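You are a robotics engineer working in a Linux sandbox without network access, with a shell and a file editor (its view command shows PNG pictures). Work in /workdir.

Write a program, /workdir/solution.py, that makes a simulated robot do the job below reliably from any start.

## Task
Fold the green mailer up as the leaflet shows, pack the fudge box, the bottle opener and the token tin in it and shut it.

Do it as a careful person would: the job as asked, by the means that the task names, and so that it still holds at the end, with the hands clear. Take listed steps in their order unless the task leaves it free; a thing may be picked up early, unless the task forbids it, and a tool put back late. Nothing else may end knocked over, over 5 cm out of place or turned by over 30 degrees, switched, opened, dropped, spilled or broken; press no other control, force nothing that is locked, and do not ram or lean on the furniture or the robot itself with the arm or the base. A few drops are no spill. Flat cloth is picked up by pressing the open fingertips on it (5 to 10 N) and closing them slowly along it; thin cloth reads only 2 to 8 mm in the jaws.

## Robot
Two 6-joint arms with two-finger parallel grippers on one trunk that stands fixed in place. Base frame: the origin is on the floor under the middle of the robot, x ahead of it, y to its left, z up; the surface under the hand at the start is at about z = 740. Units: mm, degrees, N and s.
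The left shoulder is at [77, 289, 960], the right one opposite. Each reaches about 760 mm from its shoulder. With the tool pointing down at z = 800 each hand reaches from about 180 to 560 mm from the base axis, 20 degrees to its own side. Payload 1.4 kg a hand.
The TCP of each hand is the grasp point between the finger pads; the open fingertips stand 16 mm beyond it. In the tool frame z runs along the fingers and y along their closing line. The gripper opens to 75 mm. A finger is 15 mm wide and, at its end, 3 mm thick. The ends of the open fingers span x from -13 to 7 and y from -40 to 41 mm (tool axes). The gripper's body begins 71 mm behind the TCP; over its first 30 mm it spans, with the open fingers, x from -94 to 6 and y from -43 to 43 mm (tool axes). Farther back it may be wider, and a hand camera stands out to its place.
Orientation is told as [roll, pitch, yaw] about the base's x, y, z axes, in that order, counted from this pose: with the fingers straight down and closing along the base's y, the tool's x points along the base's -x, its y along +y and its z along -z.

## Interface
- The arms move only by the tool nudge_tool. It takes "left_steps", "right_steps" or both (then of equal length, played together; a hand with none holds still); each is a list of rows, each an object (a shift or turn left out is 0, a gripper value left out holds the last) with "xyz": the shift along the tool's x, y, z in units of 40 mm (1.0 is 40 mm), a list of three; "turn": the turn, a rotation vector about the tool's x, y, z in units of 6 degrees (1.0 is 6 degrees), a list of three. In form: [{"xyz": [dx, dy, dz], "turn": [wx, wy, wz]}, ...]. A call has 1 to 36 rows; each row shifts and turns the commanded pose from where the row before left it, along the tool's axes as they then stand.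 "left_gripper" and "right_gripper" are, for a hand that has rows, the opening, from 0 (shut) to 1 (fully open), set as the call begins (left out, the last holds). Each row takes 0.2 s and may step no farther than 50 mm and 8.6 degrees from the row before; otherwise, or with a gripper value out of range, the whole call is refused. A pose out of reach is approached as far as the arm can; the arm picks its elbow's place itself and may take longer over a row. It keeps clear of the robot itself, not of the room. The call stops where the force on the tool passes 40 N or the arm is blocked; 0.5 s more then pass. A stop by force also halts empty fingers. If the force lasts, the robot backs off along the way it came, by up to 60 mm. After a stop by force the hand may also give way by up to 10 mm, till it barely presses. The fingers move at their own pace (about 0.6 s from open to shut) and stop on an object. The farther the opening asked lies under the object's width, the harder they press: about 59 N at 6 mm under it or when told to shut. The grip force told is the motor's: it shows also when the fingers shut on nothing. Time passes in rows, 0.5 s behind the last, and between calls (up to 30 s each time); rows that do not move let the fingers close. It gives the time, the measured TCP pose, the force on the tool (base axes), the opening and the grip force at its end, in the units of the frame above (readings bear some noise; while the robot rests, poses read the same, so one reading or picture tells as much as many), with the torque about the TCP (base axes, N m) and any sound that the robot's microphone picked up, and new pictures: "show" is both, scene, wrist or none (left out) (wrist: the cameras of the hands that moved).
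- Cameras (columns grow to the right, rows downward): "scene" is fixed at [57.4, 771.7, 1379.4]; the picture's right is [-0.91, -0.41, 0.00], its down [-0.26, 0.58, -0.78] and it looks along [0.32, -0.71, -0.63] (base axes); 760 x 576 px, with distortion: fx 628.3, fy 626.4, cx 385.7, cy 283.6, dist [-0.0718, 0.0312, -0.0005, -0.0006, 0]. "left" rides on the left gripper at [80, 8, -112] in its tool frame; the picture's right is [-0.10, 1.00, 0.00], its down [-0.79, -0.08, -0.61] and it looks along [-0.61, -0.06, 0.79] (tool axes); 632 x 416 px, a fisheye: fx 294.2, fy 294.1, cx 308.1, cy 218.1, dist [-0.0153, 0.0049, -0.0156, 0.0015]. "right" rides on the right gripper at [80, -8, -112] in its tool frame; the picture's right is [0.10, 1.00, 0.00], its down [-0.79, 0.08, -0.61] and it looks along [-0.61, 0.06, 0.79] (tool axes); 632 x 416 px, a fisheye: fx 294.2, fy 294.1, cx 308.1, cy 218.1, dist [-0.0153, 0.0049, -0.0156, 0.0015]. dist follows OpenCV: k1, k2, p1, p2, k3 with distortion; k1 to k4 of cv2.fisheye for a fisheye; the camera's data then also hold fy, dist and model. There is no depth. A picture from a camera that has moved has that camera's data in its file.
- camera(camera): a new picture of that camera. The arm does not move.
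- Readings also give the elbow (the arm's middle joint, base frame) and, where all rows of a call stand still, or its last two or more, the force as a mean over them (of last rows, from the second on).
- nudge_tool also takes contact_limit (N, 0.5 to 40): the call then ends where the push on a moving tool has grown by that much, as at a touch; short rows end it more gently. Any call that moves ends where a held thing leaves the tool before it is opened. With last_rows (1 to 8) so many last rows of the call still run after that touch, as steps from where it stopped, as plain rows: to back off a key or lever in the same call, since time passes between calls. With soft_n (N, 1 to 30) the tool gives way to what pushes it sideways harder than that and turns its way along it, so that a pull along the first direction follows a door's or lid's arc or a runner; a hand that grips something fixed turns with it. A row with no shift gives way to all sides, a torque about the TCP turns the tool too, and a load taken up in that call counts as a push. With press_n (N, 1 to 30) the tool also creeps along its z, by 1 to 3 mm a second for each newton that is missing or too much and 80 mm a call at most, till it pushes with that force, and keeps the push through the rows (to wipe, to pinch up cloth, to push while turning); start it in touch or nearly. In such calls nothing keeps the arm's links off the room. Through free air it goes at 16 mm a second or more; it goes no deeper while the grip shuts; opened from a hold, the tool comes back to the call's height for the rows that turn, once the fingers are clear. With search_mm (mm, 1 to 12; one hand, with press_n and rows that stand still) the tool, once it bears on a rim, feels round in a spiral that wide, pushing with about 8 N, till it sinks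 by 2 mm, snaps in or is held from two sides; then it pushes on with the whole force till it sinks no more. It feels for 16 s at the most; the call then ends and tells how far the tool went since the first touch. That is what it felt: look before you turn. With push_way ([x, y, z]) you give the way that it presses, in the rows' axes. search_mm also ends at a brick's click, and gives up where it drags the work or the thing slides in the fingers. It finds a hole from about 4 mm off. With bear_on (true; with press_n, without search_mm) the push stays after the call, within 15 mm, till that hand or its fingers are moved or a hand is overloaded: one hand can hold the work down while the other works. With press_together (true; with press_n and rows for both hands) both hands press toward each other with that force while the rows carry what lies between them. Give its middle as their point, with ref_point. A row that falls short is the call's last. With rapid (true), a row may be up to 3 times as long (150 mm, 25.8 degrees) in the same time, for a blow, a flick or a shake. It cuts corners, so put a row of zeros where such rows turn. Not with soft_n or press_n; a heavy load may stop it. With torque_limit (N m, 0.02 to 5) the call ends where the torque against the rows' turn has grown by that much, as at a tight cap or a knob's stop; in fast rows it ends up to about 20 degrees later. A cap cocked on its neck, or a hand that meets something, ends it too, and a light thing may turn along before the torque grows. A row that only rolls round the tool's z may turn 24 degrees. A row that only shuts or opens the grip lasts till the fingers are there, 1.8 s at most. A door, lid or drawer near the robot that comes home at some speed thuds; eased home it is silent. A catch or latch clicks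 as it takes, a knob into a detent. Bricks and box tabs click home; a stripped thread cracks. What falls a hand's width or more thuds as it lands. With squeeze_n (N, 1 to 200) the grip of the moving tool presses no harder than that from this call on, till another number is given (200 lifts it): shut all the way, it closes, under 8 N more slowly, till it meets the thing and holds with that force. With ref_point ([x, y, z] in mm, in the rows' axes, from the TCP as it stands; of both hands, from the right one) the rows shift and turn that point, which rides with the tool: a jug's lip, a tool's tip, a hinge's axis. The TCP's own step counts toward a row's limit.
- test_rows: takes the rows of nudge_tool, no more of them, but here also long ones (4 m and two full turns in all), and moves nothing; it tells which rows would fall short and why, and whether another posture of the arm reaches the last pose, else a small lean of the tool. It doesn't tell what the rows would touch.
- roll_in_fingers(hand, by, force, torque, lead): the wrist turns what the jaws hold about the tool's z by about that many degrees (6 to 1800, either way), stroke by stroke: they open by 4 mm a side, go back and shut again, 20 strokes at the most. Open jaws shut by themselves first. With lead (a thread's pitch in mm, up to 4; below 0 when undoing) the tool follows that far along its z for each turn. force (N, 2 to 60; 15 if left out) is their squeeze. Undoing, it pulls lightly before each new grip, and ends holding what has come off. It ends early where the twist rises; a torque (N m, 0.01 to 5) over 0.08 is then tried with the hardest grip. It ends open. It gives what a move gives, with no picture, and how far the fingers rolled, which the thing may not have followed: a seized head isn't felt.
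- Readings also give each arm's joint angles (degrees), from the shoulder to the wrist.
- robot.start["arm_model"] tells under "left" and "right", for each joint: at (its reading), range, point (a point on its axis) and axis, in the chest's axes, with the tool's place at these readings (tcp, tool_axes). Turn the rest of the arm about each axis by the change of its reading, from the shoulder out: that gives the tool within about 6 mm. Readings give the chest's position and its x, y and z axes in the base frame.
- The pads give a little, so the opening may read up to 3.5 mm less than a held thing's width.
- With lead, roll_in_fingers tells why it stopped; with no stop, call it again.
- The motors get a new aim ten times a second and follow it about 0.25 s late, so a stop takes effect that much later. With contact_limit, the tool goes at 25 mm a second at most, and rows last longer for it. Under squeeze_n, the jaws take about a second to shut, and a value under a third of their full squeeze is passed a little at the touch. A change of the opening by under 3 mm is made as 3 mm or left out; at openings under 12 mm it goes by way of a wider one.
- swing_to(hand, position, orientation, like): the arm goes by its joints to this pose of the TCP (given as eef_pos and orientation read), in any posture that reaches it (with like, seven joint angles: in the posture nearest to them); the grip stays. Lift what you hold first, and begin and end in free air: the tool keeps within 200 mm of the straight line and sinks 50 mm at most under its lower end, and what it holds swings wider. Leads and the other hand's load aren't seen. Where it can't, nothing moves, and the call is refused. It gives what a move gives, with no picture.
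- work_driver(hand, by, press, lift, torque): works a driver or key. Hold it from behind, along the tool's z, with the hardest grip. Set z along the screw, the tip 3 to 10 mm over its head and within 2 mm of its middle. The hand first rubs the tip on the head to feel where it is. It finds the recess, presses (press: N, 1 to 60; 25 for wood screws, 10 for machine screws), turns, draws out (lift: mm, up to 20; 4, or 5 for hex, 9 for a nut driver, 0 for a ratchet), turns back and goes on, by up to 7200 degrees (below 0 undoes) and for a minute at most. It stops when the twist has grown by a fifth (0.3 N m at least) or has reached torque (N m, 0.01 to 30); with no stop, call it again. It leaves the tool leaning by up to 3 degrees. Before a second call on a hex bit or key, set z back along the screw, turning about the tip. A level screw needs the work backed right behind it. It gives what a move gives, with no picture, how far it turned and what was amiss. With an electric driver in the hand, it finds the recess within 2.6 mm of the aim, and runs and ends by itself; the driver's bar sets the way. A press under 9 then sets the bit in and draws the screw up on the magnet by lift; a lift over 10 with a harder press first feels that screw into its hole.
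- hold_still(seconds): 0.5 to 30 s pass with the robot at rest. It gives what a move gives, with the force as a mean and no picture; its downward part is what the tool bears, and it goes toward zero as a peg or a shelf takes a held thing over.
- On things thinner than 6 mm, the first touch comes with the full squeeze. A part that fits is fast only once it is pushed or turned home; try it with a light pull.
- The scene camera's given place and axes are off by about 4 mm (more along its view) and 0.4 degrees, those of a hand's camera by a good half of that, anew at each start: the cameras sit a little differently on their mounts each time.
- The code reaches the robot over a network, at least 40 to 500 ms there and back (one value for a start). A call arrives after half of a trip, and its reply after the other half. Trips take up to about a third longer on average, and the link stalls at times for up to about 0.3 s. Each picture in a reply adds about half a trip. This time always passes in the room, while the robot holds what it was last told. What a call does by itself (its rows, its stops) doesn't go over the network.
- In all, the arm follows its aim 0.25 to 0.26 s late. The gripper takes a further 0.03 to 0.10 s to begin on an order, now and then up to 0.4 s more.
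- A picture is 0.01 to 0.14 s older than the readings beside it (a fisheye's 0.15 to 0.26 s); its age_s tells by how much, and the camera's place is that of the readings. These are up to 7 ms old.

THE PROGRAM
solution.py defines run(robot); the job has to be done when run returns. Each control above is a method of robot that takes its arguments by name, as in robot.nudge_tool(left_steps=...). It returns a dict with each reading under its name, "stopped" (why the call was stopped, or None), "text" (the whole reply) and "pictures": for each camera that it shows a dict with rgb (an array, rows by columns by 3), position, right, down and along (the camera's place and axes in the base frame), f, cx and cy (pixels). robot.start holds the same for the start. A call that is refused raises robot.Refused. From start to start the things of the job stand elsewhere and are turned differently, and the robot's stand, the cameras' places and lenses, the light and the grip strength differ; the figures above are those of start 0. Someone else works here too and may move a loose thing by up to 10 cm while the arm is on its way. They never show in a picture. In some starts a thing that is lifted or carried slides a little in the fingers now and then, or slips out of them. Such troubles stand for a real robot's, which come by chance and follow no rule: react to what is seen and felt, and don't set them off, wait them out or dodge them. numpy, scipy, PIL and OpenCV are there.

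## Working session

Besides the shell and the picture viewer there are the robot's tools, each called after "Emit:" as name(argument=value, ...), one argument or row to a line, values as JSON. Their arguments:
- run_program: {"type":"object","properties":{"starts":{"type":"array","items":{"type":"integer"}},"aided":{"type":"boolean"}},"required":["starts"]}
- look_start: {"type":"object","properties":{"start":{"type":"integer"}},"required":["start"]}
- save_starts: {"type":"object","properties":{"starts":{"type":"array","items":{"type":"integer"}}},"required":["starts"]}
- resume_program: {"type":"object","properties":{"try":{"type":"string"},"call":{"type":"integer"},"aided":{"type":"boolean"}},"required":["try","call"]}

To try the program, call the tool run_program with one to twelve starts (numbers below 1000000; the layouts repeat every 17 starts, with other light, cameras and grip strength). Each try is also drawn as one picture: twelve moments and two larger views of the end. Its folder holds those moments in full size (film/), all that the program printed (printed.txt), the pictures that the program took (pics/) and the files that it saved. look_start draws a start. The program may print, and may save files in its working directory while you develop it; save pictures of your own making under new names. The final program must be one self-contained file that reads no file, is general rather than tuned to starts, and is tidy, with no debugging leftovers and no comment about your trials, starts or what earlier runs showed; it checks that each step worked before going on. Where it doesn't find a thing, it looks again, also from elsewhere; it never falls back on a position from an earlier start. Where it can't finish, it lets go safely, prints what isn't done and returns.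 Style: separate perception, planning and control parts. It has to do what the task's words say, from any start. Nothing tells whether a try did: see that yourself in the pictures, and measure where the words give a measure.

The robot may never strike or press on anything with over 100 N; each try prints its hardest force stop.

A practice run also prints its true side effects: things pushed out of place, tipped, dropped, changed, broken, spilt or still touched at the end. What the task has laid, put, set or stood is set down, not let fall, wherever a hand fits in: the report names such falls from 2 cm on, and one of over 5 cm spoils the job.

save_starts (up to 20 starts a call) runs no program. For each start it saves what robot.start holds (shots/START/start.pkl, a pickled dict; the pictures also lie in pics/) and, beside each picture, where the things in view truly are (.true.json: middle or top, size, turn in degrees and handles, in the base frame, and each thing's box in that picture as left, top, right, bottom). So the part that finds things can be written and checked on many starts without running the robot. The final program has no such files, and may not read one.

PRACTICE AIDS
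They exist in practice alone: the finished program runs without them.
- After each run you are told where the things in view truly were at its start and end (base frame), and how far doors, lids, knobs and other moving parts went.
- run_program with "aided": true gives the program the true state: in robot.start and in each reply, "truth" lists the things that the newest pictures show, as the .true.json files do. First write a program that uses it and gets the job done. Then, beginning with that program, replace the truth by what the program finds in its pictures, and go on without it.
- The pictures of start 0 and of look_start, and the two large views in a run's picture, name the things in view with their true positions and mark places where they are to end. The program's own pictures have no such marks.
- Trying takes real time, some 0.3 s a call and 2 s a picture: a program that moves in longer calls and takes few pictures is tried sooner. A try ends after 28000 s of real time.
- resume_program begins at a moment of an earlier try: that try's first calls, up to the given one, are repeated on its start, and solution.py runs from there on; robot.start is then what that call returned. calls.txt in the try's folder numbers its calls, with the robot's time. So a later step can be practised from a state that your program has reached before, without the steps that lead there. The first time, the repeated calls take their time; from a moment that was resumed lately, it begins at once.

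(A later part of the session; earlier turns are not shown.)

```bash
cd /workdir; cat src/f_scout.py src/f_ctl.py
```

```text
# ======================================================================
# Control: looking around
# ======================================================================

# The left hand's x, y, z and yaw; the right hand mirrors it.
STAND_BACK = (370, 230, 960, 0)
LOOKOUTS = [(300, 380, 950, 0), (330, 400, 950, -85), (440, 330, 940, 40), (420, 200, 960, -50), (290, 300, 950, -30)]
# Around the blank: x, y, z, yaw and lean.
SIGHTING_POSES = [(20, 30, 160, -20, -20, 10), (40, 60, 110, -50, -20, 20), (-40, 90, 90, 20, 0, 30), (60, -40, 80, -70, -30, 10),
                  (0, -40, 130, 0, -35, -10), (-70, 20, 70, -100, -20, 15), (50, 110, 70, 40, -20, 10), (20, 0, 90, -35, -30, -10)]
SURE = 0.55   # a match at least this good is the item


class Scout:
    """What is known of the table, the mailer and the items, and the moves that find it out."""

    def __init__(self, rig):
        self.rig = rig
        self.items = things_to_pack()
        self.box = self.table = None
        self.angles = dict.fromkeys(CREASES, 0.0)

    def go_to(self, lookout, *arms, opening=0):
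        x, y, z, yaw = lookout
        arms = arms or self.rig.arms
        self.rig.travel({arm: hand([x, arm.outward * y, z], arm.outward * yaw) for arm in arms}, grips=dict.fromkeys(arms, opening))

    def sight(self, arm):
        """Look at the flat blank and learn from it how the arm errs. view.camera is None if it is not seen."""
        view = self.rig.look(arm)
        tips = finger_tips(view, arm.nominal_mount)
        if tips is not None:
            arm.tips.append(tips)
            arm.mount = fit_mount(view, arm.nominal_mount, np.median(arm.tips, 0))
        view.camera = sight_blank(view, self.box)
        if view.camera is not None:
            if self.box is None:
                self.box = laid_flat(view.pose @ inv(view.camera))
            log(arm.name, "off", gap(self.box @ view.camera, view.pose), len(arm.tips))
            arm.sightings.append((view.q, view.camera))
            self.box = calibrate(self.rig.arms, self.box)
        return view

    def sight_from(self, lookout):
        self.go_to(lookout, opening=75)
        return [self.sight(arm) for arm in self.rig.arms]

    def sight_closely(self, arm):
        s, (x, y) = arm.outward, (400, 0) if self.box is None else self.box[:2, 3]
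        middle = np.array([np.clip(x, 380, 450), s * np.clip(s * y / 2, 0, 80), TABLE_Z])
        self.go_to(LOOKOUTS[0], *[other for other in self.rig.arms if other is not arm], opening=75)
        views = []
        for x, y, z, yaw, ahead, aside in SIGHTING_POSES:
            self.rig.travel({arm: hand(middle + [x, s * y, z], s * yaw, (ahead, s * aside))}, speed=170, rest=3)
            views.append(self.sight(arm))
        self.go_to(STAND_BACK, arm, opening=75)
        return views

    def survey(self):
        """Find the blank, calibrate the arms on it, and find the table's edges and the items."""
        arms = self.rig.arms
        for _ in range(3):
            self.box = None
            for arm in arms:
                arm.sightings = []
            first = self.sight_from(LOOKOUTS[0]) + self.sight_from(STAND_BACK)
            close = [view for arm in arms for view in self.sight_closely(arm)]
            last = self.sight_from(STAND_BACK)
            views = first + close + last
            for view in views:
                view.pose = view.arm.camera_at(view.q)
            moves = [np.linalg.norm(gap(view.pose @ inv(view.camera), self.box)[:3]) for view in views if view.camera is not None]
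            log("moves", moves)
            if min(len(arm.sightings) for arm in arms) >= 6 and sorted(moves)[-2] < 6:
                break
        else:
            raise Trouble("the flat mailer is not found, or it does not lie still")
        self.table = Table(views)
        for item in self.items:
            if not self.spot(item, first + last):
                self.search(item)

    def spot(self, item, views):
        """Look for an item all over the table."""
        matches = [find_item(view, item, flat_pose(450, 0, 0), (350, 640)) for view in views]
        score, pose = max(matches, key=lambda match: match[0] - (self.table.room(match[1][:3, 3]) < -60))
        log("spot", item.name, score, pose[:2, 3], yaw_of(pose))
        if score > SURE:
            item.pose = pose
        return score > SURE

    def search(self, item):
        for lookout in [STAND_BACK] + LOOKOUTS:
            self.go_to(lookout)
            if self.spot(item, [self.rig.look(arm) for arm in self.rig.arms]):
                return
        raise Trouble(f"the {item.name} is not found")

    def measure(self, arms, changes):
        """Measure the mailer from where these hands are; False if that fails."""
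        found = measure_mailer([self.rig.look(arm) for arm in arms], self.box, self.angles, changes)
        if found:
            self.box, self.angles = found
        return bool(found)

    def locate(self, changes):
        """Stand back and measure the mailer. changes: the crease angles that the last step was meant to leave."""
        for lookout in (STAND_BACK, LOOKOUTS[0], LOOKOUTS[-1]):
            self.go_to(lookout)
            if self.measure(self.rig.arms, changes):
                return
        raise Trouble("the mailer is not found")


# ======================================================================
# Control: the arms, commanded in true room coordinates
# ======================================================================

TIP = np.array([0.0, 0, 16])   # the shut fingertips in the tool's frame
HAND_BALLS = np.array([[-25, 0, -35, 25], [-43, 25, -85, 30], [-43, -25, -85, 30], [-70, 0, -85, 28],
                       [85, 0, -118, 28], [-43, 0, -166, 45]], float)   # middle and radius, in the tool's frame
STAND = np.array([[0, 0, 835], [163, 440, 20]])                         # middle and half size


class Trouble(Exception):
    """A step did not work."""


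class Arm:
    def __init__(self, name, start):
        self.name = name
        self.chain = Chain(start["arm_model"][name], np.array(start["chest position"]))
        self.errors = ERROR_MEAN.copy()
        self.outward = 1 if name == "left" else -1
        self.sightings, self.tips, self.wood = [], [], None
        self.heading = np.zeros(6)
        self.push = np.zeros(6)
        self.lags = np.array([-FRICTION_LAG, FRICTION_LAG])
        self.run_up = np.zeros(6)
        self.take(start)
        self.aim, self.aim_q, self.goal_q = self.reading, self.q, self.q
        self.mount = self.nominal_mount = inv(self.reading) @ View(start["pictures"][name]).pose

    def take(self, reply):
        turn = Rotation.from_euler("xyz", reply[self.name + "_orientation"], degrees=True).as_matrix()
        self.reading = frame(turn @ DOWN, reply[self.name + "_eef_pos"])
        self.q = self.chain.solve(self.reading, np.array(reply[self.name + "_joint angles"])[JOINTS])[0]
        self.force = np.array(reply.get(self.name + "_mean force", reply[self.name + "_wrist_force"]))
        self.width = reply[self.name + "_gripper_width"]

    @property
    def link_q(self):
        """The links' angles: the motors' angles less the play in the gears."""
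        return self.q - BACKLASH * np.clip((self.aim_q - self.q) / FRICTION_LAG, -1, 1)

    @property
    def pose(self):
        """Where the fingertips truly are."""
        return self.chain.true_pose(self.link_q, self.errors) @ shift(*TIP)

    @property
    def goal(self):
        """Where the fingertips were last sent."""
        return self.chain.true_pose(self.goal_q, self.errors) @ shift(*TIP)

    def camera_at(self, q):
        return self.chain.true_pose(q, self.errors) @ self.mount

    @property
    def load(self):
        """The force that the fingertips exert, from how far the soft joints stay behind their aims."""
        jacobian = self.chain.jacobian(self.q, TIP)[:3] * np.degrees(1e-3)
        behind = self.aim_q - self.q - self.lags.mean(0) - 0.7 * self.heading * FRICTION_LAG
        return np.linalg.lstsq((jacobian / STIFFNESS / FRICTION_LAG).T, behind / FRICTION_LAG, rcond=None)[0]

    def easy_lean(self, points, more=0):
        """The lean toward the shoulder that brings points on the table well within reach."""
        home = self.chain.points[0, :2] - np.asarray(points)[..., :2]
        return unit(home) * (more + np.maximum(0, np.linalg.norm(home, axis=-1, keepdims=True) - 440) * 0.23)

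    def bearing(self, point):
        """The direction from the shoulder to a point."""
        x, y = np.asarray(point)[:2] - self.chain.points[0, :2]
        return np.degrees(np.arctan2(y, x))

    def posture(self, poses):
        """Joint angles for fingertip poses, found from the arm's middle posture, and by how much each is missed."""
        return self.chain.solve(poses @ shift(*-TIP), MIDDLE_POSTURE, self.errors)

    def ease(self, poses, obstacles):
        """How far from joint limits (degrees), the stand and obstacles (mm) the poses are; below 0 they won't do."""
        q, miss = self.posture(poses)
        limits = np.minimum(q - self.chain.limits[:, 0], self.chain.limits[:, 1] - q).min(-1)
        tool = self.chain.read_pose(q)
        balls = (tool[..., None, :3, :3] @ HAND_BALLS[:, :3, None])[..., 0] + tool[..., None, :3, 3]
        stand = (np.linalg.norm(np.maximum(0, np.abs(balls - STAND[0]) - STAND[1]), axis=-1) - HAND_BALLS[:, 3]).min(-1)
        room = (distances(balls, obstacles) - HAND_BALLS[:, 3]).min(-1)
        return np.minimum.reduce([limits - 5, stand - 30, room - 12]) - 10 * (miss > 1) * miss

    def joints_for(self, poses):
        """Joint angles along a way of fingertip poses, from the present posture on, and by how much each is missed."""
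        q, miss = self.chain.solve(poses @ shift(*-TIP), self.goal_q, self.errors)
        for _ in range(4):
            first = (miss > 1).argmax()
            if first:
                q[first:], miss[first:] = self.chain.solve(poses[first:] @ shift(*-TIP), q[first - 1], self.errors)
        return q, miss

    def plan(self, poses, forces):
        """Joint aims that follow the poses in spite of friction, and push with the forces."""
        q, miss = self.joints_for(poses)
        if miss.max() > 4:
            raise Trouble(f"the {self.name} hand cannot reach {np.round(poses[miss.argmax(), :3, 3])}")
        jacobian = self.chain.jacobian(q, TIP) * np.repeat([np.degrees(1e-3), 1], 3)[:, None]
        push = (jacobian[:, :forces.shape[1]] * forces[..., None]).sum(1) / STIFFNESS
        aims = []
        for row, extra in zip(q, push):
            moved = row - self.goal_q
            self.heading = np.clip(self.heading + moved / 0.15, -1, 1)
            self.run_up = np.where(moved * self.run_up >= 0, self.run_up + moved, moved)
            aims.append(row + self.lead(self.heading) + extra)
            self.goal_q, self.push = row, extra
        return np.array(aims)

    def lead(self, heading):
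        """How far the aim has to run ahead of joints that move this way."""
        return self.lags.mean(0) + heading * ((self.lags[1] - self.lags[0]) / 2 + BACKLASH)

    def learn_lags(self):
        """After a free move, note how far each joint that ran a good way stayed behind its aim."""
        for way, sign in enumerate((-1, 1)):
            lag = sign * np.clip(sign * (self.aim_q - self.q), 0.3 * FRICTION_LAG, 1.7 * FRICTION_LAG)
            self.lags[way] += np.where(sign * self.run_up > 3, 0.25 * (lag - self.lags[way]), 0)

    def correction(self):
        """A joint aim that takes each joint the rest of the way to its goal."""
        miss = self.goal_q - self.link_q
        lag = self.aim_q - self.q
        far = np.abs(miss) > 0.15
        onward = lag * np.sign(miss) > 0.6 * FRICTION_LAG
        aim = np.where(onward, self.aim_q + 0.8 * miss, self.goal_q + self.lead(0.8 * np.sign(miss)))
        self.heading = np.where(far, np.sign(miss), self.heading)
        return np.where(far, aim, self.aim_q)


class Rig:
    """Both arms."""

    def __init__(self, robot):
        self.robot = robot
        self.left, self.right = Arm("left", robot.start), Arm("right", robot.start)
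        self.arms = [self.left, self.right]
        self.reply = robot.start
        self.carrying = False

    def take(self, reply):
        self.reply = reply
        for arm in self.arms:
            arm.take(reply)

    def send(self, aims, grips=None, **options):
        """Play joint aims, {arm: rows}."""
        count = max(len(a) for a in aims.values())
        tracks = {arm: np.vstack([arm.aim_q, a] + [a[-1:]] * (count - len(a))) for arm, a in aims.items()}
        strides = np.array([gap(p[1:], p[:-1]) for p in (arm.chain.read_pose(t) for arm, t in tracks.items())])
        parts = np.maximum(np.linalg.norm(strides[..., :3], axis=-1) / 45, np.linalg.norm(strides[..., 3:], axis=-1) / 8)
        times = np.concatenate([i + np.arange(1, n + 1) / n for i, n in enumerate(parts.max(0).astype(int) + 1)])
        while len(times):
            call = dict(options)
            for arm, track in tracks.items():
                q = np.array([np.interp(times[:36], np.arange(count + 1), joint) for joint in track.T]).T
                poses = arm.chain.read_pose(q)
                steps = inv(np.concatenate([[arm.aim], poses[:-1]])) @ poses
                call[arm.name + "_steps"] = [{"xyz": (s[:3, 3] / 40).tolist(), "turn": (unrot(s) / 6).tolist()}
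                                             for s in steps]
                if grips and arm in grips:
                    call[arm.name + "_gripper"] = float(np.clip(grips[arm] / 75, 0, 1))
                arm.aim, arm.aim_q = poses[-1], q[-1]
            self.take(self.robot.nudge_tool(**call))
            times = times[36:]
            if self.reply["stopped"] or "short by" in self.reply["text"]:
                log("STOP", self.reply["stopped"], [l for l in self.reply["text"].split("\n") if "short" in l])
                reason = self.reply["stopped"] or "a hand fell short of its pose"
                goals = {arm: arm.goal_q for arm in tracks}
                for arm in tracks:
                    self.anchor(arm)
                if self.carrying or "left the tool" not in reason:
                    raise Trouble(reason)
                done = sum(np.abs(track[1:] - arm.q).sum(1) for arm, track in tracks.items()).argmin()
                for arm in tracks:
                    arm.goal_q = goals[arm]
                return self.send({arm: track[1 + done:] for arm, track in tracks.items()}, grips, **options)

    def anchor(self, arm):
        """After a stop, give the arm a known aim again: the pose that it is in."""
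        arm.aim, arm.aim_q, arm.goal_q = arm.reading, arm.q, arm.q
        turn = Rotation.from_matrix(arm.aim[:3, :3] @ DOWN).as_euler("xyz", degrees=True)
        try:
            self.take(self.robot.swing_to(hand=arm.name, position=arm.aim[:3, 3].tolist(), orientation=turn.tolist()))
        except self.robot.Refused as e:
            log("refused", e)

    def move(self, paths, speed=150, push=None, grips=None, wait=0, rest=1, **options):
        """Take the fingertips through poses, {arm: poses}, in step with each other. push: {arm: force or forces}."""
        ways = {arm: np.concatenate([[arm.goal], np.reshape(p, (-1, 4, 4))]) for arm, p in paths.items()}
        legs = np.array([gap(w[1:], w[:-1]) for w in ways.values()])
        lengths = np.maximum(np.linalg.norm(legs[..., :3], axis=-1), 4 * np.linalg.norm(legs[..., 3:], axis=-1)).max(0)
        marks = np.concatenate([[0], np.cumsum(lengths + 1e-3)])
        count = int(marks[-1] / (0.2 * speed)) + 1
        at = np.interp(np.arange(1 - wait, count + 1) / count * marks[-1], marks, np.arange(len(marks)))
        leg = np.minimum(at.astype(int), len(lengths) - 1)
        aims = {}
        for (arm, way), steps in zip(ways.items(), legs):
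            poses = nudged(way[leg], steps[leg] * (at - leg)[:, None])
            forces = (np.zeros((len(lengths), 1)) + (push or {}).get(arm, np.zeros(3)))[leg]
            rows = arm.plan(poses, forces)
            aims[arm] = np.vstack([rows] + [rows[-1:]] * rest)
        self.send(aims, grips, **options)
        if rest >= 2 and not push:
            for arm in aims:
                arm.learn_lags()

    def travel(self, goals, speed=220, rest=2, **options):
        """Straight through free air to poses, {arm: pose}, turning the hand the way that its joints allow."""
        paths = {}
        for arm, goal in goals.items():
            by_joints = arm.chain.true_pose(np.linspace(arm.goal_q, arm.posture(goal)[0], 9)[1:], arm.errors) @ shift(*TIP)
            by_joints[-1] = goal
            straight = frame(by_joints[:, :3, :3], np.linspace(arm.goal[:3, 3], goal[:3, 3], 9)[1:])
            paths[arm] = straight if arm.joints_for(straight)[1].max() < 1 else by_joints
        self.move(paths, speed, rest=rest, **options)

    def press(self, forces, first=0.08):
        """Lean on what the fingertips touch, building the forces up gently."""
        shares = [s for s in (0.08, 0.16, 0.3, 0.6, 1, 1) if s >= first]
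        self.send({arm: arm.plan(np.array([arm.goal] * len(shares)), np.outer(shares, force))
                   for arm, force in forces.items()})

    def settle(self, *arms, within=1.2, tries=3):
        """Bring free hands the last millimetres to their goals."""
        for _ in range(tries):
            off = [arm for arm in arms if np.linalg.norm(arm.pose[:3, 3] - arm.goal[:3, 3]) > within]
            if off:
                self.send({arm: np.array([arm.correction()] * 2) for arm in off})

    def grip(self, widths, **options):
        self.send({arm: arm.aim_q[None] for arm in widths}, widths, **options)

    def look(self, arm):
        """A new picture from a hand's camera, placed by the error model."""
        self.seen = self.robot.camera(camera=arm.name)
        view = View(self.seen["pictures"][arm.name])
        view.arm, view.q, view.pose = arm, arm.link_q, arm.camera_at(arm.link_q)
        arm.wood = view.name_colours(arm.wood, arm.mount, arm.width)
        return view


def hand(point, yaw=0, lean=(0, 0)):
    """A fingertip pose: fingers down, the hand's bulk toward yaw, then the wrist leant over toward lean (x, y)."""
    return frame(rot(np.asarray(lean, float) @ [[0, 1, 0], [-1, 0, 0]]) @ rot([0, 0, yaw]) @ DOWN, point)


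class Bench:
    """The mailer's frame; with side -1 it is mirrored, so that one plan serves both ends."""

    def __init__(self, box, side=1, slack=1.0):
        self.frame = box @ np.diag([side, 1.0, 1, 1])
        self.slack = np.array([slack, 1])   # the share of each lean that is used
        self.flip = np.diag([1, side, 1.0, 1])

    def place(self, poses):
        return self.frame @ np.asarray(poses) @ self.flip

    def hand(self, points, yaw, lean=(0, 0)):
        return self.place(hand(points, yaw, self.slack * lean))

    def vector(self, v):
        return np.asarray(v, float) @ self.frame[:3, :3].T

    def wrench(self, force, lever):
        force = self.vector(force)
        return np.concatenate([force, np.cross(self.vector(lever), force) / 1000])

    def tip(self, arm):
        return apply(inv(self.frame), arm.pose[:3, 3])
```

```bash
cd /workdir; cat src/e_see.py src/d_mailer.py
```

```text
# ======================================================================
# Perception: the table, the things on it and the mailer
# ======================================================================

def best_match(view, parts, plane, reach, cell, yaws):
    """Search a plane near its origin for a flat shape. Returns a score (1 at best) and the shape's pose."""
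    height, band = parts[0].top, int(7 / cell) + 1
    half = int((max(np.linalg.norm(o, axis=1).max() for part in parts for o in part.outlines) + 25) / cell) + band
    nx, ny = np.int32(np.broadcast_to(reach, 2) / cell) + half
    y, x = np.mgrid[-ny:ny + 1, -nx:nx + 1] * cell
    colours = view.colours_at(apply(plane, np.dstack([x, y, np.full(x.shape, height)])))
    own = [np.float32(np.where(colours == UNSEEN, 0.3, np.isin(colours, part.colours))) for part in parts]
    foreign = np.maximum(own[0], 0.6 * np.float32(~np.isin(colours, [UNSEEN, WOOD, GREEN])))
    eye = apply(inv(plane), view.pose[:3, 3]) if np.max(reach) < 60 else 1e6 * UP
    best = -1, plane
    for yaw in yaws:
        masks = np.zeros((len(parts), 2 * half + 1, 2 * half + 1), np.uint8)
        for mask, part in zip(masks, parts):
            for outline in part.outlines:
                corners = np.asarray(outline) @ rot(yaw * UP)[:2, :2].T - eye[:2]
                corners = np.vstack([eye[:2] + corners * (eye[2] - height) / (eye[2] - z) for z in (part.bottom, part.top)])
                cv2.fillConvexPoly(mask, cv2.convexHull(np.int32((corners / cell + half) * 8)), 1, shift=3)
        whole = masks.max(0)
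        ring = cv2.dilate(whole, cv2.getStructuringElement(cv2.MORPH_ELLIPSE, (2 * band + 1,) * 2)) - whole
        score = sum(weight * cv2.matchTemplate(image, np.float32(mask / mask.sum()), cv2.TM_CCORR)
                    for weight, image, mask in zip([part.weight for part in parts] + [-1], own + [foreign], [*masks, ring]))
        if score.max() > best[0]:
            row, column = np.unravel_index(score.argmax(), score.shape)
            best = score.max(), plane @ flat_pose((column + half - nx) * cell, (row + half - ny) * cell, yaw, 0)
    return best


def find_item(view, item, plane, reach):
    """The score and the pose of an item that lies on this plane, within reach of its origin."""
    if np.max(reach) > 15:
        yaws = [0] if item.round else np.arange(-84, 276 if len(item.parts) > 1 else 96, 12)
        plane = best_match(view, item.parts, plane, reach, 4 if np.max(reach) > 60 else 2, yaws)[1]
    return best_match(view, item.parts, plane, 12, 1, [0] if item.round else np.arange(-10, 11, 2))


class Table:
    """The open part of the table top: from its near edge to the leaflet's foot, and from its right to its left edge."""

    def __init__(self, views):
        xs, ys = np.arange(60, 1000, 8), np.arange(-720, 721, 8)
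        colours = np.array([view.colours_at(flat_pose(xs[:, None], ys, 0)[..., :3, 3]) for view in views])
        votes = np.sign((colours == WOOD).sum(0) - (colours == GREY).sum(0)) + 0.02 * (colours == GREEN).any(0) - 0.01
        ahead = votes.cumsum(0)
        self.near = np.median(xs[ahead[xs < 500].argmin(0)][np.abs(ys) < 450]) + 4
        self.far = np.percentile(xs[xs > 500][ahead[xs > 500].argmax(0)][np.abs(ys) < 180], 25)
        across = votes[(xs > self.near + 30) & (xs < 520)].cumsum(1)
        self.right, self.left = np.median(ys[across.argmin(1)]), np.median(ys[across.argmax(1)])

    def room(self, points):
        """How far points lie inside the open part."""
        x, y = np.moveaxis(points[..., :2], -1, 0)
        return np.minimum.reduce([x - self.near, self.far - x, y - self.right, self.left - y])


def rim_edges(view, camera, reach):
    """Where green gives way to the table near each rim point of the flat blank; camera is in the blank's frame."""
    uv, seen = view.project(RIM, camera)
    tangent = unit(view.project(RIM + np.cross(RIM_NORMALS, UP), camera)[0] - uv)
    normal = tangent[:, ::-1] * [1, -1]
    normal *= np.sign(((view.project(RIM + RIM_NORMALS, camera)[0] - uv) * normal).sum(1))[:, None]
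    steps = np.arange(-reach - 4, reach + 4.1, 0.5)
    across = uv[:, None] + steps[:, None] * normal[:, None]
    green = sample(cv2.GaussianBlur(view.rgb[..., 1] - view.rgb[..., 0], (0, 0), 0.7), across)
    colours = sample(view.colours, across, cv2.INTER_NEAREST)
    drop = green[:, 6:-10] - green[:, 10:-6]
    i, k = np.arange(len(RIM)), np.clip(drop.argmax(1), 1, drop.shape[1] - 2)
    a, b, c = drop[i, k - 1], drop[i, k], drop[i, k + 1]
    offset = steps[k + 8] + 0.5 * np.clip(0.5 * (a - c) / (a - 2 * b + c - 1e-6), -1, 1)
    return uv + offset[:, None] * normal, normal, seen & (colours[i, k + 2] == GREEN) & (colours[i, k + 15] == WOOD)


def fit_camera_to_blank(view, camera):
    """The camera's pose in the flat blank's frame, from a guess of it; None if too little of the rim fits."""
    step = np.zeros(6)
    for reach in (30, 20, 12, 6, 3, 3):
        edges, normal, seen = rim_edges(view, nudged(camera, step), reach)
        if seen.sum() < 30:
            return None

        def misfit(steps):
            return 3 * ((view.project(RIM[seen], nudged(camera, steps))[0] - edges[seen]) * normal[seen]).sum(-1)

        for tolerance in (reach, reach / 2, reach / 2):
            step = improve(misfit, step, 0, np.repeat([30.0, 6], 3), tolerance)[0]
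    uv, inside = view.project(RIM + 6 * RIM_NORMALS, nudged(camera, step))
    visible = inside & np.isin(sample(view.colours, uv[None], cv2.INTER_NEAREST)[0], [WOOD, GREEN])
    return nudged(camera, step) if (np.abs(misfit(step)) < 2.5).sum() > max(80, 0.65 * visible.sum()) else None


def sight_blank(view, expected=None):
    """The camera's pose in the flat blank's frame, or None. The blank is searched for if it is not where expected."""
    card = [Part([GREEN], 1, [panel[3] for panel in PANELS.values()], 0, BOARD)]

    def guesses():
        if expected is not None:
            yield expected
            yield best_match(view, card, expected, 100, 6, np.arange(-12, 13, 4))[1]
        matches = [best_match(view, card, flat_pose(420, 0, 0), (260, 340), 8, yaw + np.arange(0, 30, 6)) for yaw in range(0, 360, 30)]
        yield from (pose for _, pose in sorted(matches, key=lambda match: -match[0])[:6])

    for guess in guesses():
        camera = fit_camera_to_blank(view, inv(guess) @ view.pose)
        if camera is not None and (view.pose @ inv(camera))[2, 2] > 0.98:
            return camera
    return None


CREASES = list(PANELS)[1:]
EDGES = [outline_points(panel[3], 5) for panel in PANELS.values()]
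EDGE_PANEL = np.concatenate([[number] * len(points) for number, points in enumerate(EDGES)])
EDGE_POINTS = np.pad(np.vstack(EDGES), ((0, 0), (0, 1)))


def mailer_poses(states):
    """The poses of all panels; a state is x, y, yaw and the crease angles."""
    states = np.moveaxis(states, -1, 0)
    box = flat_pose(*states[:3])
    return np.stack([box @ pose for pose in panel_poses(dict(zip(CREASES, states[3:]))).values()], -3)


class Silhouette:
    """Where green borders on the table in one view."""

    def __init__(self, view):
        self.view = view
        green = np.uint8(view.colours == GREEN)
        rows, columns = (index[::2] for index in np.nonzero(green > cv2.erode(green, np.ones((3, 3), np.uint8))))
        smooth = cv2.GaussianBlur(view.greenness, (0, 0), 0.7)
        slope = np.stack([cv2.Sobel(smooth, -1, *order)[rows, columns] / 8 for order in ((1, 0), (0, 1))], -1)
        outward = np.clip((smooth[rows, columns] - 0.27) / (np.linalg.norm(slope, axis=1) + 1e-6), -2, 2)
        normals = -unit(slope)
        rim = np.column_stack([columns, rows]) + outward[:, None] * normals
        if len(rim):
            beside = sample(view.colours, rim + np.multiply.outer([-2, 3.5, 6], normals), cv2.INTER_NEAREST)
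            clean = (beside.T == [GREEN, WOOD, WOOD]).all(1)
            rim, normals = rim[clean], normals[clean]
        self.rim, self.normals = rim, normals

    def pairs(self, poses):
        """Edge points of the model (panel, point) that should move to a rim pixel, along a direction; and how far."""
        view = self.view
        eye = (inv(poses) @ view.pose[:, 3])[EDGE_PANEL, :3]
        points = EDGE_POINTS + np.outer(eye[:, 2] > 0, BOARD * UP)
        uv, seen = view.project(place_points(poses, EDGE_PANEL, points))
        covered = np.zeros(view.colours.shape, np.uint8)
        for number in range(len(EDGES)):
            cv2.fillPoly(covered, [np.int32(uv[EDGE_PANEL == number] * 4)], 1, shift=2)
        bare = np.nonzero(sample(covered, self.rim[None] + 2 * self.normals, cv2.INTER_NEAREST)[0] == 0)[0]
        on_table = sample(view.colours, uv[None], cv2.INTER_NEAREST)[0] == WOOD
        astray = np.nonzero(on_table & seen & (np.abs(unit(eye - points)[:, 2]) > 0.12))[0]
        model = np.concatenate([astray, spatial.cKDTree(uv).query(self.rim[bare] + 0.7 * self.normals[bare])[1]])
        rim = np.concatenate([spatial.cKDTree(self.rim).query(uv[astray])[1], bare])
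        offset = self.rim[rim] - uv[model]
        way = np.where(np.linalg.norm(offset, axis=1, keepdims=True) > 6, unit(offset), self.normals[rim])
        return EDGE_PANEL[model], points[model], self.rim[rim], way, np.abs((offset * way).sum(1))


def place_points(poses, panels, points):
    poses = poses[..., panels, :3, :]
    return np.einsum("...ij,...j->...i", poses[..., :3], points) + poses[..., 3]


def fit_mailer(silhouettes, state, spread):
    """Fit the folded mailer to silhouettes, from a guess of its state. Returns the misfit, the state and its uncertainty."""
    expected = state
    for tolerance in (12, 12, 8, 8, 5, 3, 2, 1, 1, 0.7, 0.7):
        pairs = [silhouette.pairs(mailer_poses(state)) for silhouette in silhouettes]

        def misfit(states):
            poses = mailer_poses(states)
            return np.concatenate([((s.view.project(place_points(poses, panels, points))[0] - rim) * way).sum(-1)
                                   for s, (panels, points, rim, way, _) in zip(silhouettes, pairs)], -1) / 2

        state, doubt = improve(misfit, state, expected, spread, tolerance)
    misses = np.concatenate([pair[-1] for pair in pairs])
    return np.clip(misses / 4 - 0.25, 0, 1).sum() / sum(len(s.rim) for s in silhouettes), state, doubt


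def measure_mailer(views, box, angles, changes):
    """The mailer's pose and crease angles, or None. changes: the angles that the last step was meant to leave."""
    silhouettes = [s for s in map(Silhouette, views) if len(s.rim) > 20]
    before, after = (np.array([*box[:2, 3], yaw_of(box)] + [a[name] for name in CREASES]) for a in (angles, {**angles, **changes}))
    spread = np.array([30, 30, 15] + [30.0 if name in changes else 2.0 for name in CREASES])
    guesses = [after] + [before + share * (after - before) for share in (0, 0.7, 0.35) if changes]
    guesses += [after + np.pad(step, (0, len(CREASES))) for step in np.vstack([np.diag([60, 60, 25]), -np.diag([60, 60, 25])])]
    best = 0.35, None
    for number, guess in enumerate(guesses if silhouettes else []):
        best = min(best, fit_mailer(silhouettes, guess, spread), key=lambda fit: fit[0])
        if best[0] < 0.05 and (number or not changes):
            break
    log("fit", round(best[0], 3), [len(s.rim) for s in silhouettes])
    return None if best[1] is None else (flat_pose(*best[1][:3]), dict(zip(CREASES, best[1][3:])))


def calibrate(arms, blank):
    """Fit the arms' error models to their sightings of the flat blank. Returns the blank's pose."""
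    def misfit(guesses):
        blanks, misses = flat_pose(*guesses[:, -3:].T)[:, None], []
        for arm, errors in zip(arms, np.split(guesses[:, None, :-3], len(arms), -1)):
            if arm.sightings:
                q, cameras = map(np.array, zip(*arm.sightings))
                miss = gap(blanks @ cameras @ inv(arm.mount), arm.chain.true_pose(q, errors))
                misses.append((miss / [.7, .7, .7, .15, .15, .15]).reshape(len(guesses), -1))
        return np.hstack(misses)

    guess = np.concatenate([arm.errors for arm in arms] + [[*blank[:2, 3], yaw_of(blank)]])
    expected = np.concatenate([ERROR_MEAN] * len(arms) + [guess[-3:]])
    spread = np.concatenate([ERROR_SPREAD] * len(arms) + [[100, 100, 30]])
    for tolerance in (30, 6, 3):
        guess = improve(misfit, guess, expected, spread, tolerance)[0]
    for arm, errors in zip(arms, np.split(guess[:-3], len(arms))):
        arm.errors = errors
    log("misfit", np.sort(np.abs(misfit(guess[None])[0]))[-3:])
    return flat_pose(*guess[-3:])


def fit_mount(view, nominal, tips):
    """The camera's place on the hand, from the pixels at which it sees the fingertips."""
    def misfit(steps):
        return (view.project(FINGER_CORNERS, frame(origin=steps) @ nominal)[0] - tips).reshape(len(steps), -1) / 0.6

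    return frame(origin=improve(misfit, np.zeros(3), 0, np.full(3, 2.0), 100)[0]) @ nominal


# ======================================================================
# The mailer: panels as cut from the flat blank. x runs along the long walls, y toward the lid.
# ======================================================================

BOARD = 2.6
LEFT, RIGHT = -1, 1


def mirrored(half):
    return half + [(-x, y) for x, y in half[::-1]]


def blank_panels():
    """name: (parent, a point of the crease, the flat direction away from the crease, outline)."""
    notch = [(10, -121.8), (7, -114.8), (0.1, -111.8)]
    panels = {
        "base": (None, None, None, mirrored([(98.4, -59), (98.4, 59)])),
        "front": ("base", (0, -59), (0, -1), mirrored(notch[::-1] + [(95, -121.8), (95, -59)])),
        "back": ("base", (0, 59), (0, 1), mirrored([(95, 59), (95, 122)])),
        "lid": ("back", (0, 122), (0, 1), mirrored([(87, 122), (87, 236.7)])),
        "tuck": ("lid", (0, 236.7), (0, 1), mirrored([(82.5, 236.7), (82.2, 274.6), (77, 286.9), (65.1, 294.4)])),
    }
    ear = [(95, 62), (145, 62), (149.5, 66), (149.5, 104.1), (124.4, 118), (95, 119.9)]
    wing = [(87, 124.7), (99.9, 127.3), (112.5, 135.5), (126.3, 150.2), (140.8, 172.9), (140.8, 211.8), (87, 230.8)]
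    for s in (LEFT, RIGHT):
        for name, parent, crease, outline in (
                ("front ear", "front", 95, [(x, -y) for x, y in ear]),
                ("back ear", "back", 95, ear),
                ("outer", "base", 98.4, [(98.4, -60.5), (161.3, -60.5), (161.3, 60.5), (98.4, 60.5)]),
                ("top", ("outer", s), 161.3, [(161.3, -56.6), (168.1, -56.3), (168.1, 56.3), (161.3, 56.6)]),
                ("inner", ("top", s), 168.1, [(168.1, -56.3), (228.7, -53.4), (228.7, 53.4), (168.1, 56.3)]),
                ("wing", "lid", 87, wing)):
            panels[name, s] = (parent, (s * crease, 0), (s, 0), [(s * x, y) for x, y in outline])
    return panels


PANELS = blank_panels()


def panel_poses(angles):
    """Where each panel's flat coordinates lie in the base panel's frame, at these crease angles."""
    poses = {}
    for name, (parent, crease, away, _) in PANELS.items():
        if parent is None:
            poses[name] = np.eye(4)
        else:
            axis = np.array([away[1], -away[0], 0.0])
            poses[name] = poses[parent] @ turn_about(np.array([*crease, BOARD / 2]), np.multiply.outer(angles.get(name, 0), axis))
    return poses


def on_panel(name, angles, point):
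    """Where a point of a panel, given in flat coordinates, lies at these crease angles."""
    return apply(panel_poses(angles)[name], point)


def on_blank(points):
    """Which flat points lie on the card."""
    shapes = [np.array(p[3], np.float32) for p in PANELS.values()]
    return np.array([any(cv2.pointPolygonTest(s, (float(x), float(y)), False) >= 0 for s in shapes) for x, y in points])


def blank_rim(step=4.0):
    """Points along the flat blank's outer rim, with their outward normals."""
    points, normals = [], []
    for *_, outline in PANELS.values():
        corners = np.array(outline, float)
        sense = np.sign(cv2.contourArea(corners.astype(np.float32), True))
        for a, b in zip(corners, np.roll(corners, -1, 0)):
            length = np.linalg.norm(b - a)
            if length > 11:
                along = np.linspace(3, length - 3, max(2, int(length / step)))
                points += list(a + np.outer(along, (b - a) / length))
                normals += [sense * np.array([b[1] - a[1], a[0] - b[0]]) / length] * len(along)
    points, normals = np.array(points), np.array(normals)
    tab = (np.abs(points[:, 0]) > 225) & (np.abs(np.abs(points[:, 1]) - 31) < 13)
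    keep = ~on_blank(points + 5 * normals) & ~tab
    return (np.column_stack([points[keep], np.full(keep.sum(), BOARD)]),
            np.column_stack([normals[keep], np.zeros(keep.sum())]))


RIM, RIM_NORMALS = blank_rim()
```

```bash
cd /workdir; cat x/dev.py; cat x/dbg.py; cat mk; cat lg2; cat src/f_plan.py
```

```text
JOB=None;DRY=globals().get('DRY',False);TRUTH={};GAUGE=np.eye(4);NV=[0]
TN={'front':'front wall','back':'back wall','lid':'lid','tuck':'tuck flap'}
for _s,_n in((-1,'left'),(1,'right')):
    for _k,_v in{'front ear':'front ear','back ear':'back ear','outer':'outer wall','top':'wall top','inner':'inner wall','wing':'lid wing'}.items(): TN[_k,_s]=f'{_n} {_v}'
def short(k): return k if isinstance(k,str) else 'LxR'[k[1]+1]+''.join(w[0] for w in k[0].split())
def tpose(n):
    t=TRUTH.get(n);return None if t is None else GAUGE@flat_pose(*t['centre'][:2],t['yaw'])
def tangles(): return {k:TRUTH['green mailer '+v]['now'] for k,v in TN.items() if 'green mailer '+v in TRUTH}
def note(t,arm=None,bench=None):
    rig=JOB.rig;x=[]
    if arm:
        B=bench.frame[:3,:3].T
        x=[bench.tip(arm),'lag',B@gap(arm.goal,arm.pose)[:3],'load',B@arm.load,'w',arm.width,'F',[int(np.linalg.norm(a.force)) for a in rig.arms]]
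    log(round(rig.reply['t'],1),t,*x,tru(rig.reply))
    if any(x['name']=='green mailer' and x['centre'][2]<700 for x in rig.reply.get('truth',[])): raise Fatal('fell')
class Fatal(Exception): pass
def note_item(item):
    p=tpose(item.name)
    if p is not None: log('   item err',item.name,gap(item.pose,p)[[0,1,5]],'z',TRUTH[item.name]['centre'][2],'tilt',TRUTH[item.name]['tilt'])
_take=Rig.take
def _t(self,reply):
    _take(self,reply)
    for l in reply.get('text','').split('\n'):
        if l.strip() and not l.startswith(('t:','left','right','chest','truth','stops so','stopped in')) and not DRY: log('  TXT',reply.get('t'),l[:150])
Rig.take=_t
_look=Rig.look;SAVED=open('views.pkl','wb');LOOKS=[]
def _l(self,arm):
    v=_look(self,arm);TRUTH.update({t['name']:t for t in self.seen.get('truth',[])});NV[0]+=1;LOOKS.append(NV[0])
    if not DRY:
        pickle.dump(dict(kind='view',n=NV[0],t=self.reply['t'],arm=arm.name,pose=v.pose,q=v.q,wood=arm.wood,mount=arm.mount,width=arm.width,truth=self.seen.get('truth'),gauge=GAUGE,
            pic=dict(self.seen['pictures'][arm.name],rgb=cv2.imencode('.png',np.uint8(v.rgb),[cv2.IMWRITE_PNG_COMPRESSION,1])[1])),SAVED);SAVED.flush()
    return v
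Rig.look=_l
_measure=Scout.measure
def _m(self,arms,changes):
    TRUTH.clear();LOOKS.clear();box,angles=self.box,dict(self.angles);t0=time.process_time()
    if DRY: self.angles.update(changes)
    ok=_measure(self,arms,changes);M,A=tpose('green mailer'),tangles()
    if DRY: self.box,self.angles=box,{**angles,**changes}
    pickle.dump(dict(kind='measure',views=list(LOOKS),box=box,angles=angles,changes=changes,M=M,A=A,stage=STAGE[0]),SAVED);SAVED.flush()
    log(round(self.rig.reply['t'],1),'SEEN' if ok else 'UNSEEN',self.box[:2,3],round(yaw_of(self.box),1),' '.join(f'{short(k)}:{self.angles[k]:.0f}' for k in CREASES if k in changes or abs(self.angles[k]-angles[k])>3),f'cpu {time.process_time()-t0:.1f}')
    if M is not None:
        e=gap(self.box,M)[[0,1,5]];bad={short(k):(round(self.angles[k]),round(a)) for k,a in A.items() if abs(self.angles[k]-a)>3}
        log('   ERR',e,bad)
        if TRUTH['green mailer']['centre'][2]<700: raise Fatal('fell')
        if OVERRIDE:
            if np.abs(e).max()>4 or not ok: self.box=M;log('   override pose')
            for k,a in A.items():
                if abs(self.angles[k]-a)>6 or not ok: self.angles[k]=a
            return True
    return ok
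Scout.measure=_m;STAGE=['']
def run(robot):
    global JOB,GAUGE
    if FROM:
        S=pickle.load(open(FROM,'rb'));rig=Rig.__new__(Rig);rig.robot=robot;rig.reply=robot.start;rig.carrying=False;job=Job(rig)
        for i,n in enumerate(('left','right')):
            a=Arm.__new__(Arm);a.__dict__=S['arms'][i];c=Chain.__new__(Chain);c.__dict__=a.chain;a.chain=c;setattr(rig,n,a)
        rig.arms=[rig.left,rig.right];job.__dict__.update(S['job']);GAUGE=S['gauge'];job.table=Table.__new__(Table);job.table.__dict__=S['table']
        for it,p in zip(job.items,S['poses']): it.pose=p
    else: job=Job(Rig(robot));rig=job.rig
    JOB=job
    if DRY: robot.sync(rig)
    def mark(n):
        STAGE[0]=n
        pickle.dump(dict(arms=[dict(a.__dict__,chain=a.chain.__dict__) for a in rig.arms],job={k:v for k,v in job.__dict__.items() if k not in('rig','items','table')},
            poses=[i.pose for i in job.items],table=job.table.__dict__,gauge=GAUGE,t=rig.reply['t']),open(n.replace(' ','_')+'.pkl','wb'))
        log('==',n,rig.reply['t'])
    n='survey'
    try:
        if not FROM:
            job.survey();M=tpose('green mailer')
            if M is not None: GAUGE=job.box@inv(M)
            log('SURVEY',job.box[:2,3],yaw_of(job.box),'gauge',gap(GAUGE,np.eye(4))[[0,1,5]],job.table.__dict__)
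            for it in job.items: note_item(it)
        on=not FROM
        for i,st in enumerate(job.stages()):
            on=on or i==FIRST
            if on:
                n=f'{i:02d} {st.name}';mark(n);job.achieve(st)
                if i==LAST: break
        mark('99 end');print('done',round(rig.reply['t']))
    except (Trouble,Fatal) as e: log('FAILED',n,e);print('failed',n,e)
import pickle, json, os, sys, time
LOG=open('log.txt','w')
def _f(x):
    if isinstance(x,np.ndarray): return np.round(x.astype(float),1).tolist()
    if isinstance(x,(float,np.floating)): return round(float(x),2)
    if isinstance(x,dict): return {k:_f(v) for k,v in x.items()}
    if isinstance(x,(list,tuple)): return [_f(v) for v in x]
    return x
def log(*a): print(*[_f(x) for x in a],file=LOG,flush=True)
def tru(reply):
    o={}
    for t in reply.get('truth',[]):
        n=t['name'].replace('green mailer ','').replace('left','L').replace('right','R').replace(' wall','')
        if 'now' in t: o[n]=t['now'] if abs(t["now"])>1.2 else None
        elif n=='green mailer': o['M']=t['centre']+[t['yaw'],t['tilt']]
    return ' '.join(f'{k}={v}' for k,v in sorted(o.items()) if v is not None)
#!/usr/bin/env python3
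"""./mk RUN_startS|-START FIRST LAST [free] [nodry]: stages by number; free = no override by the truth"""
import sys,glob,os,pickle,subprocess
os.chdir('/workdir');run,first,last=sys.argv[1],int(sys.argv[2]),int(sys.argv[3]);frm=None
if run[0]=='-': start=int(run[1:] or 16)
else:
    r,_,s=run.partition(':');d=glob.glob(f'/workdir/runs/{int(r):03d}_start{s}*')[0];start=int(d.split('start')[1])
    frm=(glob.glob(f'{d}/{first:02d}_*.pkl') or [d+'/99_end.pkl'])[0]
    t=pickle.load(open(frm,'rb'))['t'];C=[l.split() for l in open(d+'/calls.txt') if l.split() and l.split()[0].isdigit()]
    c=min(C,key=lambda c:abs(float(c[1])-t));print('resume',os.path.basename(d),'call',c[0],'t',t,c[1],os.path.basename(frm))
src=''.join(open(f).read() for f in sorted(glob.glob('src/[a-y]_*.py')))
open('/tmp/lib.py','w').write(src+'\ndef log(*a): pass\n')
open('solution.py','w').write(src+open('x/dbg.py').read()+f'FROM={frm!r};FIRST={first!r};LAST={last!r};OVERRIDE={"free" not in sys.argv}\n'+open('x/dev.py').read())
if 'nodry' not in sys.argv: print(subprocess.run(['python3','dry.py',str(start%17)],capture_output=True,text=True,stdin=subprocess.DEVNULL,).stdout[-4500:])
#!/usr/bin/env python3
"""compact log: ./lg2 [run] [grep]"""
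import sys,glob,re
d=sorted(glob.glob('/workdir/runs/*'))
r=[x for x in d if len(sys.argv)>1 and x.split('/')[-1].startswith(sys.argv[1])] or d[-1:]
keep=sys.argv[2].split(',') if len(sys.argv)>2 else ['M','lid','tuck flap']
for x in r:
  print('#',x.split('/')[-1]);last={}
  for l in open(x+'/log.txt'):
    l=l.rstrip().replace(', ',' ').replace('.0 ',' ').replace('.0]',']');l=re.sub(r' load \[.*?\]','',l)
    m=re.search(r'(?<=\s)((?:[LR] )?[a-zA-Z]+(?: ear| wing| flap)?)=',l)
    if m and not l.startswith(('STOP','  TXT')):
        head,t=l[:m.start()],l[m.start():];kv=dict(re.findall(r'((?:[LR] )?(?:lid |front |back )?[a-zA-Z]+(?: ear| wing| flap)?)=(\[.*?\]|\S+)',t))
        ch={k.strip():v for k,v in kv.items() if any(q in k for q in keep) and last.get(k)!=v};last.update(kv)
        l=head+' '.join(f'{k}={v}' for k,v in ch.items())
    print(l[:190])


# ======================================================================
# Planning
# ======================================================================

def distances(points, others):
    """From each point to the nearest of the others."""
    return spatial.cKDTree(others).query(points)[0]


def panel_edges(box, angles):
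    """Points along the edges of the mailer's panels."""
    poses = panel_poses(angles)
    outlines = [apply(box @ poses[name], np.pad(panel[3], ((0, 0), (0, 1)))) for name, panel in PANELS.items()]
    return np.vstack([np.linspace(o, np.roll(o, 1, 0), 6).reshape(-1, 3) for o in outlines])


class Zone:
    """The convex part of the table that spans some points."""

    def __init__(self, points):
        self.sides = spatial.ConvexHull(points[:, :2]).equations

    def distance(self, points):
        return (points[..., :2] @ self.sides[:, :2].T + self.sides[:, 2]).max(-1)


def sideways_pose(table):
    """Where the long walls are folded: the lid lies to the robot's left."""
    return flat_pose(min(max(table.far - 245, table.near + 105), 425), 0, 0)


def square_pose(table):
    """Where all later steps are done: the front wall faces the robot."""
    return flat_pose(np.clip(table.near + 85, 405, 430), 0, -90)


def turning_way(box, table, count=25):
    """Poses that lead the flat blank to its sideways pose, clear of the leaflet."""
    shares, target = np.linspace(0, 1, count), sideways_pose(table)
    x, y = np.linspace(box[:2, 3], target[:2, 3], count).T
    yaw = (1 - shares) * (wrap(yaw_of(box) + 45) - 45)
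    over = np.array([apply(pose, RIM)[:, 0].max() for pose in flat_pose(x, y, yaw)]) - (table.far - 8)
    return flat_pose(x - np.maximum(0, over - max(0, over[0]) * (1 - shares)), y, yaw)


def work_zone(box, table):
    """What the mailer and the hands will sweep over until the packing."""
    for_hands = [apply(sideways_pose(table), [[-20, 420, 0], [110, 420, 0]]),
                 apply(square_pose(table), [[x, y, 0] for x in (-335, 335) for y in (-75, 100)])]
    return Zone(np.vstack([apply(pose, RIM) for pose in turning_way(box, table)] + for_hands))


def drag_spots(boxes, table):
    """A spot on the flat card for each hand: far apart, on the table and in reach all the way."""
    grid = np.mgrid[-210:211:15, -105:271:15].reshape(2, -1).T
    ring = 14 * np.array([[1, 0], [0, 1], [-1, 0], [0, -1]])
    spots = np.array([[*p, BOARD] for p in grid if on_blank(p + ring).all()])
    tracks = np.array([apply(box, spots)[:, :2] for box in boxes])
    on_base = (np.abs(spots[:, :2]) < [110, 70]).all(1)
    worth = []
    for side in (1, -1):
        far = np.linalg.norm(tracks - [60, 300 * side], axis=-1).max(0)
        worth.append(-2 * np.maximum(0, far - 500) - 60 * on_base - 1000 * (tracks[..., 0].min(0) < max(table.near + 30, 305)))
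    apart = np.minimum((tracks[:, :, None, 1] - tracks[:, None, :, 1]).min(0), 300)
    left, right = np.unravel_index((apart + worth[0][:, None] + worth[1] - 0.01 * np.abs(spots).sum(1)).argmax(), apart.shape)
    return spots[left], spots[right]


def free_spot(item, arm, table, zone, others):
    """The best place for an item: on the open table, outside the zone, handy for the arm, with a clear way to it."""
    home, here = arm.chain.points[0, :2], item.pose[:2, 3]
    spots = np.mgrid[290:541:12, -540:541:12].reshape(2, -1).T.astype(float)
    spots = spots[(spots[:, 1] * home[1] > 0) & (table.room(spots) > item.radius + 10)]
    if not len(spots):
        raise Trouble("there is no free place on the table")
    way = distances(np.linspace(here, spots, 12)[1:], others).min(0)
    worth = (2 * np.minimum(zone.distance(spots) - item.radius, 15)
             + np.minimum(distances(spots, others) - item.radius, 40) + 0.3 * np.minimum(way - item.radius, 5)
             - 0.5 * np.maximum(0, np.linalg.norm(spots - home, axis=1) - 420) - 0.3 * np.maximum(0, 330 - spots[:, 0])
             - 0.02 * np.linalg.norm(spots - here, axis=1))
    return spots[worth.argmax()]


def plan_drag(arm, item, spot, obstacles):
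    """Fingertip poses that pull an item toward a spot by its top."""
    start = item.pose[:2, 3]
    end = start + (spot - start) * min(1, 160 / np.linalg.norm(spot - start))
    track = np.linspace([*start, TABLE_Z + item.height + 3], [*end, TABLE_Z + item.height + 3], 5)
    options = [(turn, more) for turn in (0, -45, 45, -90, 90) for more in (0, 8, -12, -24)]
    ways = np.array([hand(track, arm.bearing(start) + turn, arm.easy_lean(track, more)) for turn, more in options]) @ shift(-5, 0, 0)
    ease = np.minimum(arm.ease(ways, obstacles).min(1), arm.ease(shift(0, 0, 65) @ ways[:, 0], obstacles))
    best = (np.minimum(ease, 8) - np.abs(options) @ [0.01, 0.1]).argmax()
    if ease[best] < -5:
        raise Trouble(f"the {item.name} is out of reach")
    return ways[best]


def plan_carry(arm, item, grips, targets, obstacles, bulk=None):
    """The grip and the target pose that suit the arm best, or None; bulk is the way the hand has to face at the target."""
    picks = item.pose @ grips
    at_pick = np.minimum(arm.ease(picks, obstacles), arm.ease(shift(0, 0, 65) @ picks, obstacles))
    places = targets[:, None] @ grips
    usable = np.broadcast_to(at_pick > 0, places.shape[:2]).copy()
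    if bulk is not None:
        usable &= -places[..., :3, 0] @ bulk > 0.99
    if not usable.any():
        return None
    target, grip = np.nonzero(usable)
    ease = np.minimum(np.minimum(at_pick[grip], arm.ease(places[usable], obstacles if bulk is None else [[0, 0, 0]])), 25)
    best = (ease - 10 * np.linalg.norm(grips[grip, :2, 2], axis=1) - 0.1 * target).argmax()
    return (grips[grip[best]], targets[target[best]]) if ease[best] > 0 else None
```

```bash
cd /workdir; ls runs/048_start46; for s in 46; do grep -E "ERR|override|fit |TROUBLE|==|STOP|item err|moves|misfit" runs/048_start$s/log.txt | cut -c1-220 | tail -60; done
```

```text
00_clear_the_space.pkl
01_turn_the_blank.pkl
02_loosen_the_front_wall.pkl
03_loosen_the_tuck.pkl
04_raise_the_back_wall.pkl
05_raise_the_front_wall.pkl
06_turn_the_mailer.pkl
07_fold_the_right_ears.pkl
calls.txt
film
film.png
log.txt
pics
printed.txt
solution.py
views.pkl
misfit [1.3, 1.4, 1.8]
misfit [1.4, 1.8, 1.9]
misfit [1.5, 1.8, 2.0]
misfit [1.4, 1.6, 2.2]
misfit [1.4, 1.4, 2.5]
misfit [1.4, 1.4, 2.5]
misfit [1.4, 1.4, 2.5]
misfit [1.4, 1.4, 2.5]
misfit [1.4, 1.4, 2.5]
misfit [1.4, 1.4, 2.5]
misfit [1.4, 1.5, 2.5]
misfit [1.4, 1.5, 2.5]
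misfit [1.4, 1.5, 2.5]
misfit [1.5, 1.5, 2.5]
misfit [1.5, 1.5, 2.2]
misfit [1.6, 1.8, 2.2]
moves [2.06, 1.52, 2.15, 1.26, 1.15, 0.84, 1.14, 0.45, 0.79, 0.91, 1.16, 0.18, 0.97, 0.83, 0.96, 1.23, 0.86, 1.07, 1.0, 0.47, 1.25, 1.38]
   item err fudge box [3.2, 0.5, 178.9] z 748.0 tilt 0
   item err bottle opener [-1.3, 0.2, -0.1] z 748.0 tilt 0
   item err token tin [-1.8, -0.8, 75.9] z 748.0 tilt 0
== 00 clear the space 101.6
   item err fudge box [3.2, 0.5, 178.9] z 748.0 tilt 0
fit 0.0 [492, 479]
   ERR [-1.0, -0.1, 0.0] {}
   item err bottle opener [-4.3, 0.5, -0.1] z 748.0 tilt 0
fit 0.0 [495, 477]
   ERR [-1.0, -0.2, 0.1] {}
== 01 turn the blank 157.8
fit 0.0 [458, 453]
   ERR [-0.4, 0.3, -0.6] {}
fit 0.0 [456, 447]
   ERR [0.2, -0.5, -0.3] {}
fit 0.0 [459, 448]
   ERR [0.0, 0.7, -0.6] {}
== 02 loosen the front wall 221.9
STOP stopped in row 1 (right hand): the force on the tool passed its limit at 40 N (the readings are from after the stop); the commanded pose is now the measured one []
TROUBLE stopped in row 1 (right hand): the force on the tool passed its limit at 40 N (the readings are from after the stop); the commanded pose is now the measured one
fit 0.0 [462, 442]
   ERR [1.4, -0.9, -0.8] {}
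fit 0.01 [462, 447]
   ERR [1.0, -1.4, -1.0] {}
== 03 loosen the tuck 287.1
fit 0.0 [471, 452]
   ERR [1.0, -0.5, -0.6] {}
== 04 raise the back wall 320.0
fit 0.02 [406, 443]
   ERR [-0.6, -0.9, -0.3] {'lid': [-3, 0]}
== 05 raise the front wall 354.4
fit 0.01 [437, 432]
   ERR [-0.1, -0.7, -0.9] {'lid': [-5, 0]}
== 06 turn the mailer 385.3
fit 0.02 [528, 476]
   ERR [0.8, 1.0, -0.2] {}
== 07 fold the right ears 407.6
fit 0.02 [445, 479]
   ERR [1.0, 0.1, -0.2] {'Rfe': [67, 82]}
fit 0.02 [450, 493]
   ERR [0.6, -0.2, -0.3] {'Rfe': [68, 83]}
fit 0.02 [469, 488]
   ERR [1.2, 0.6, -0.5] {'Rfe': [63, 83]}
```

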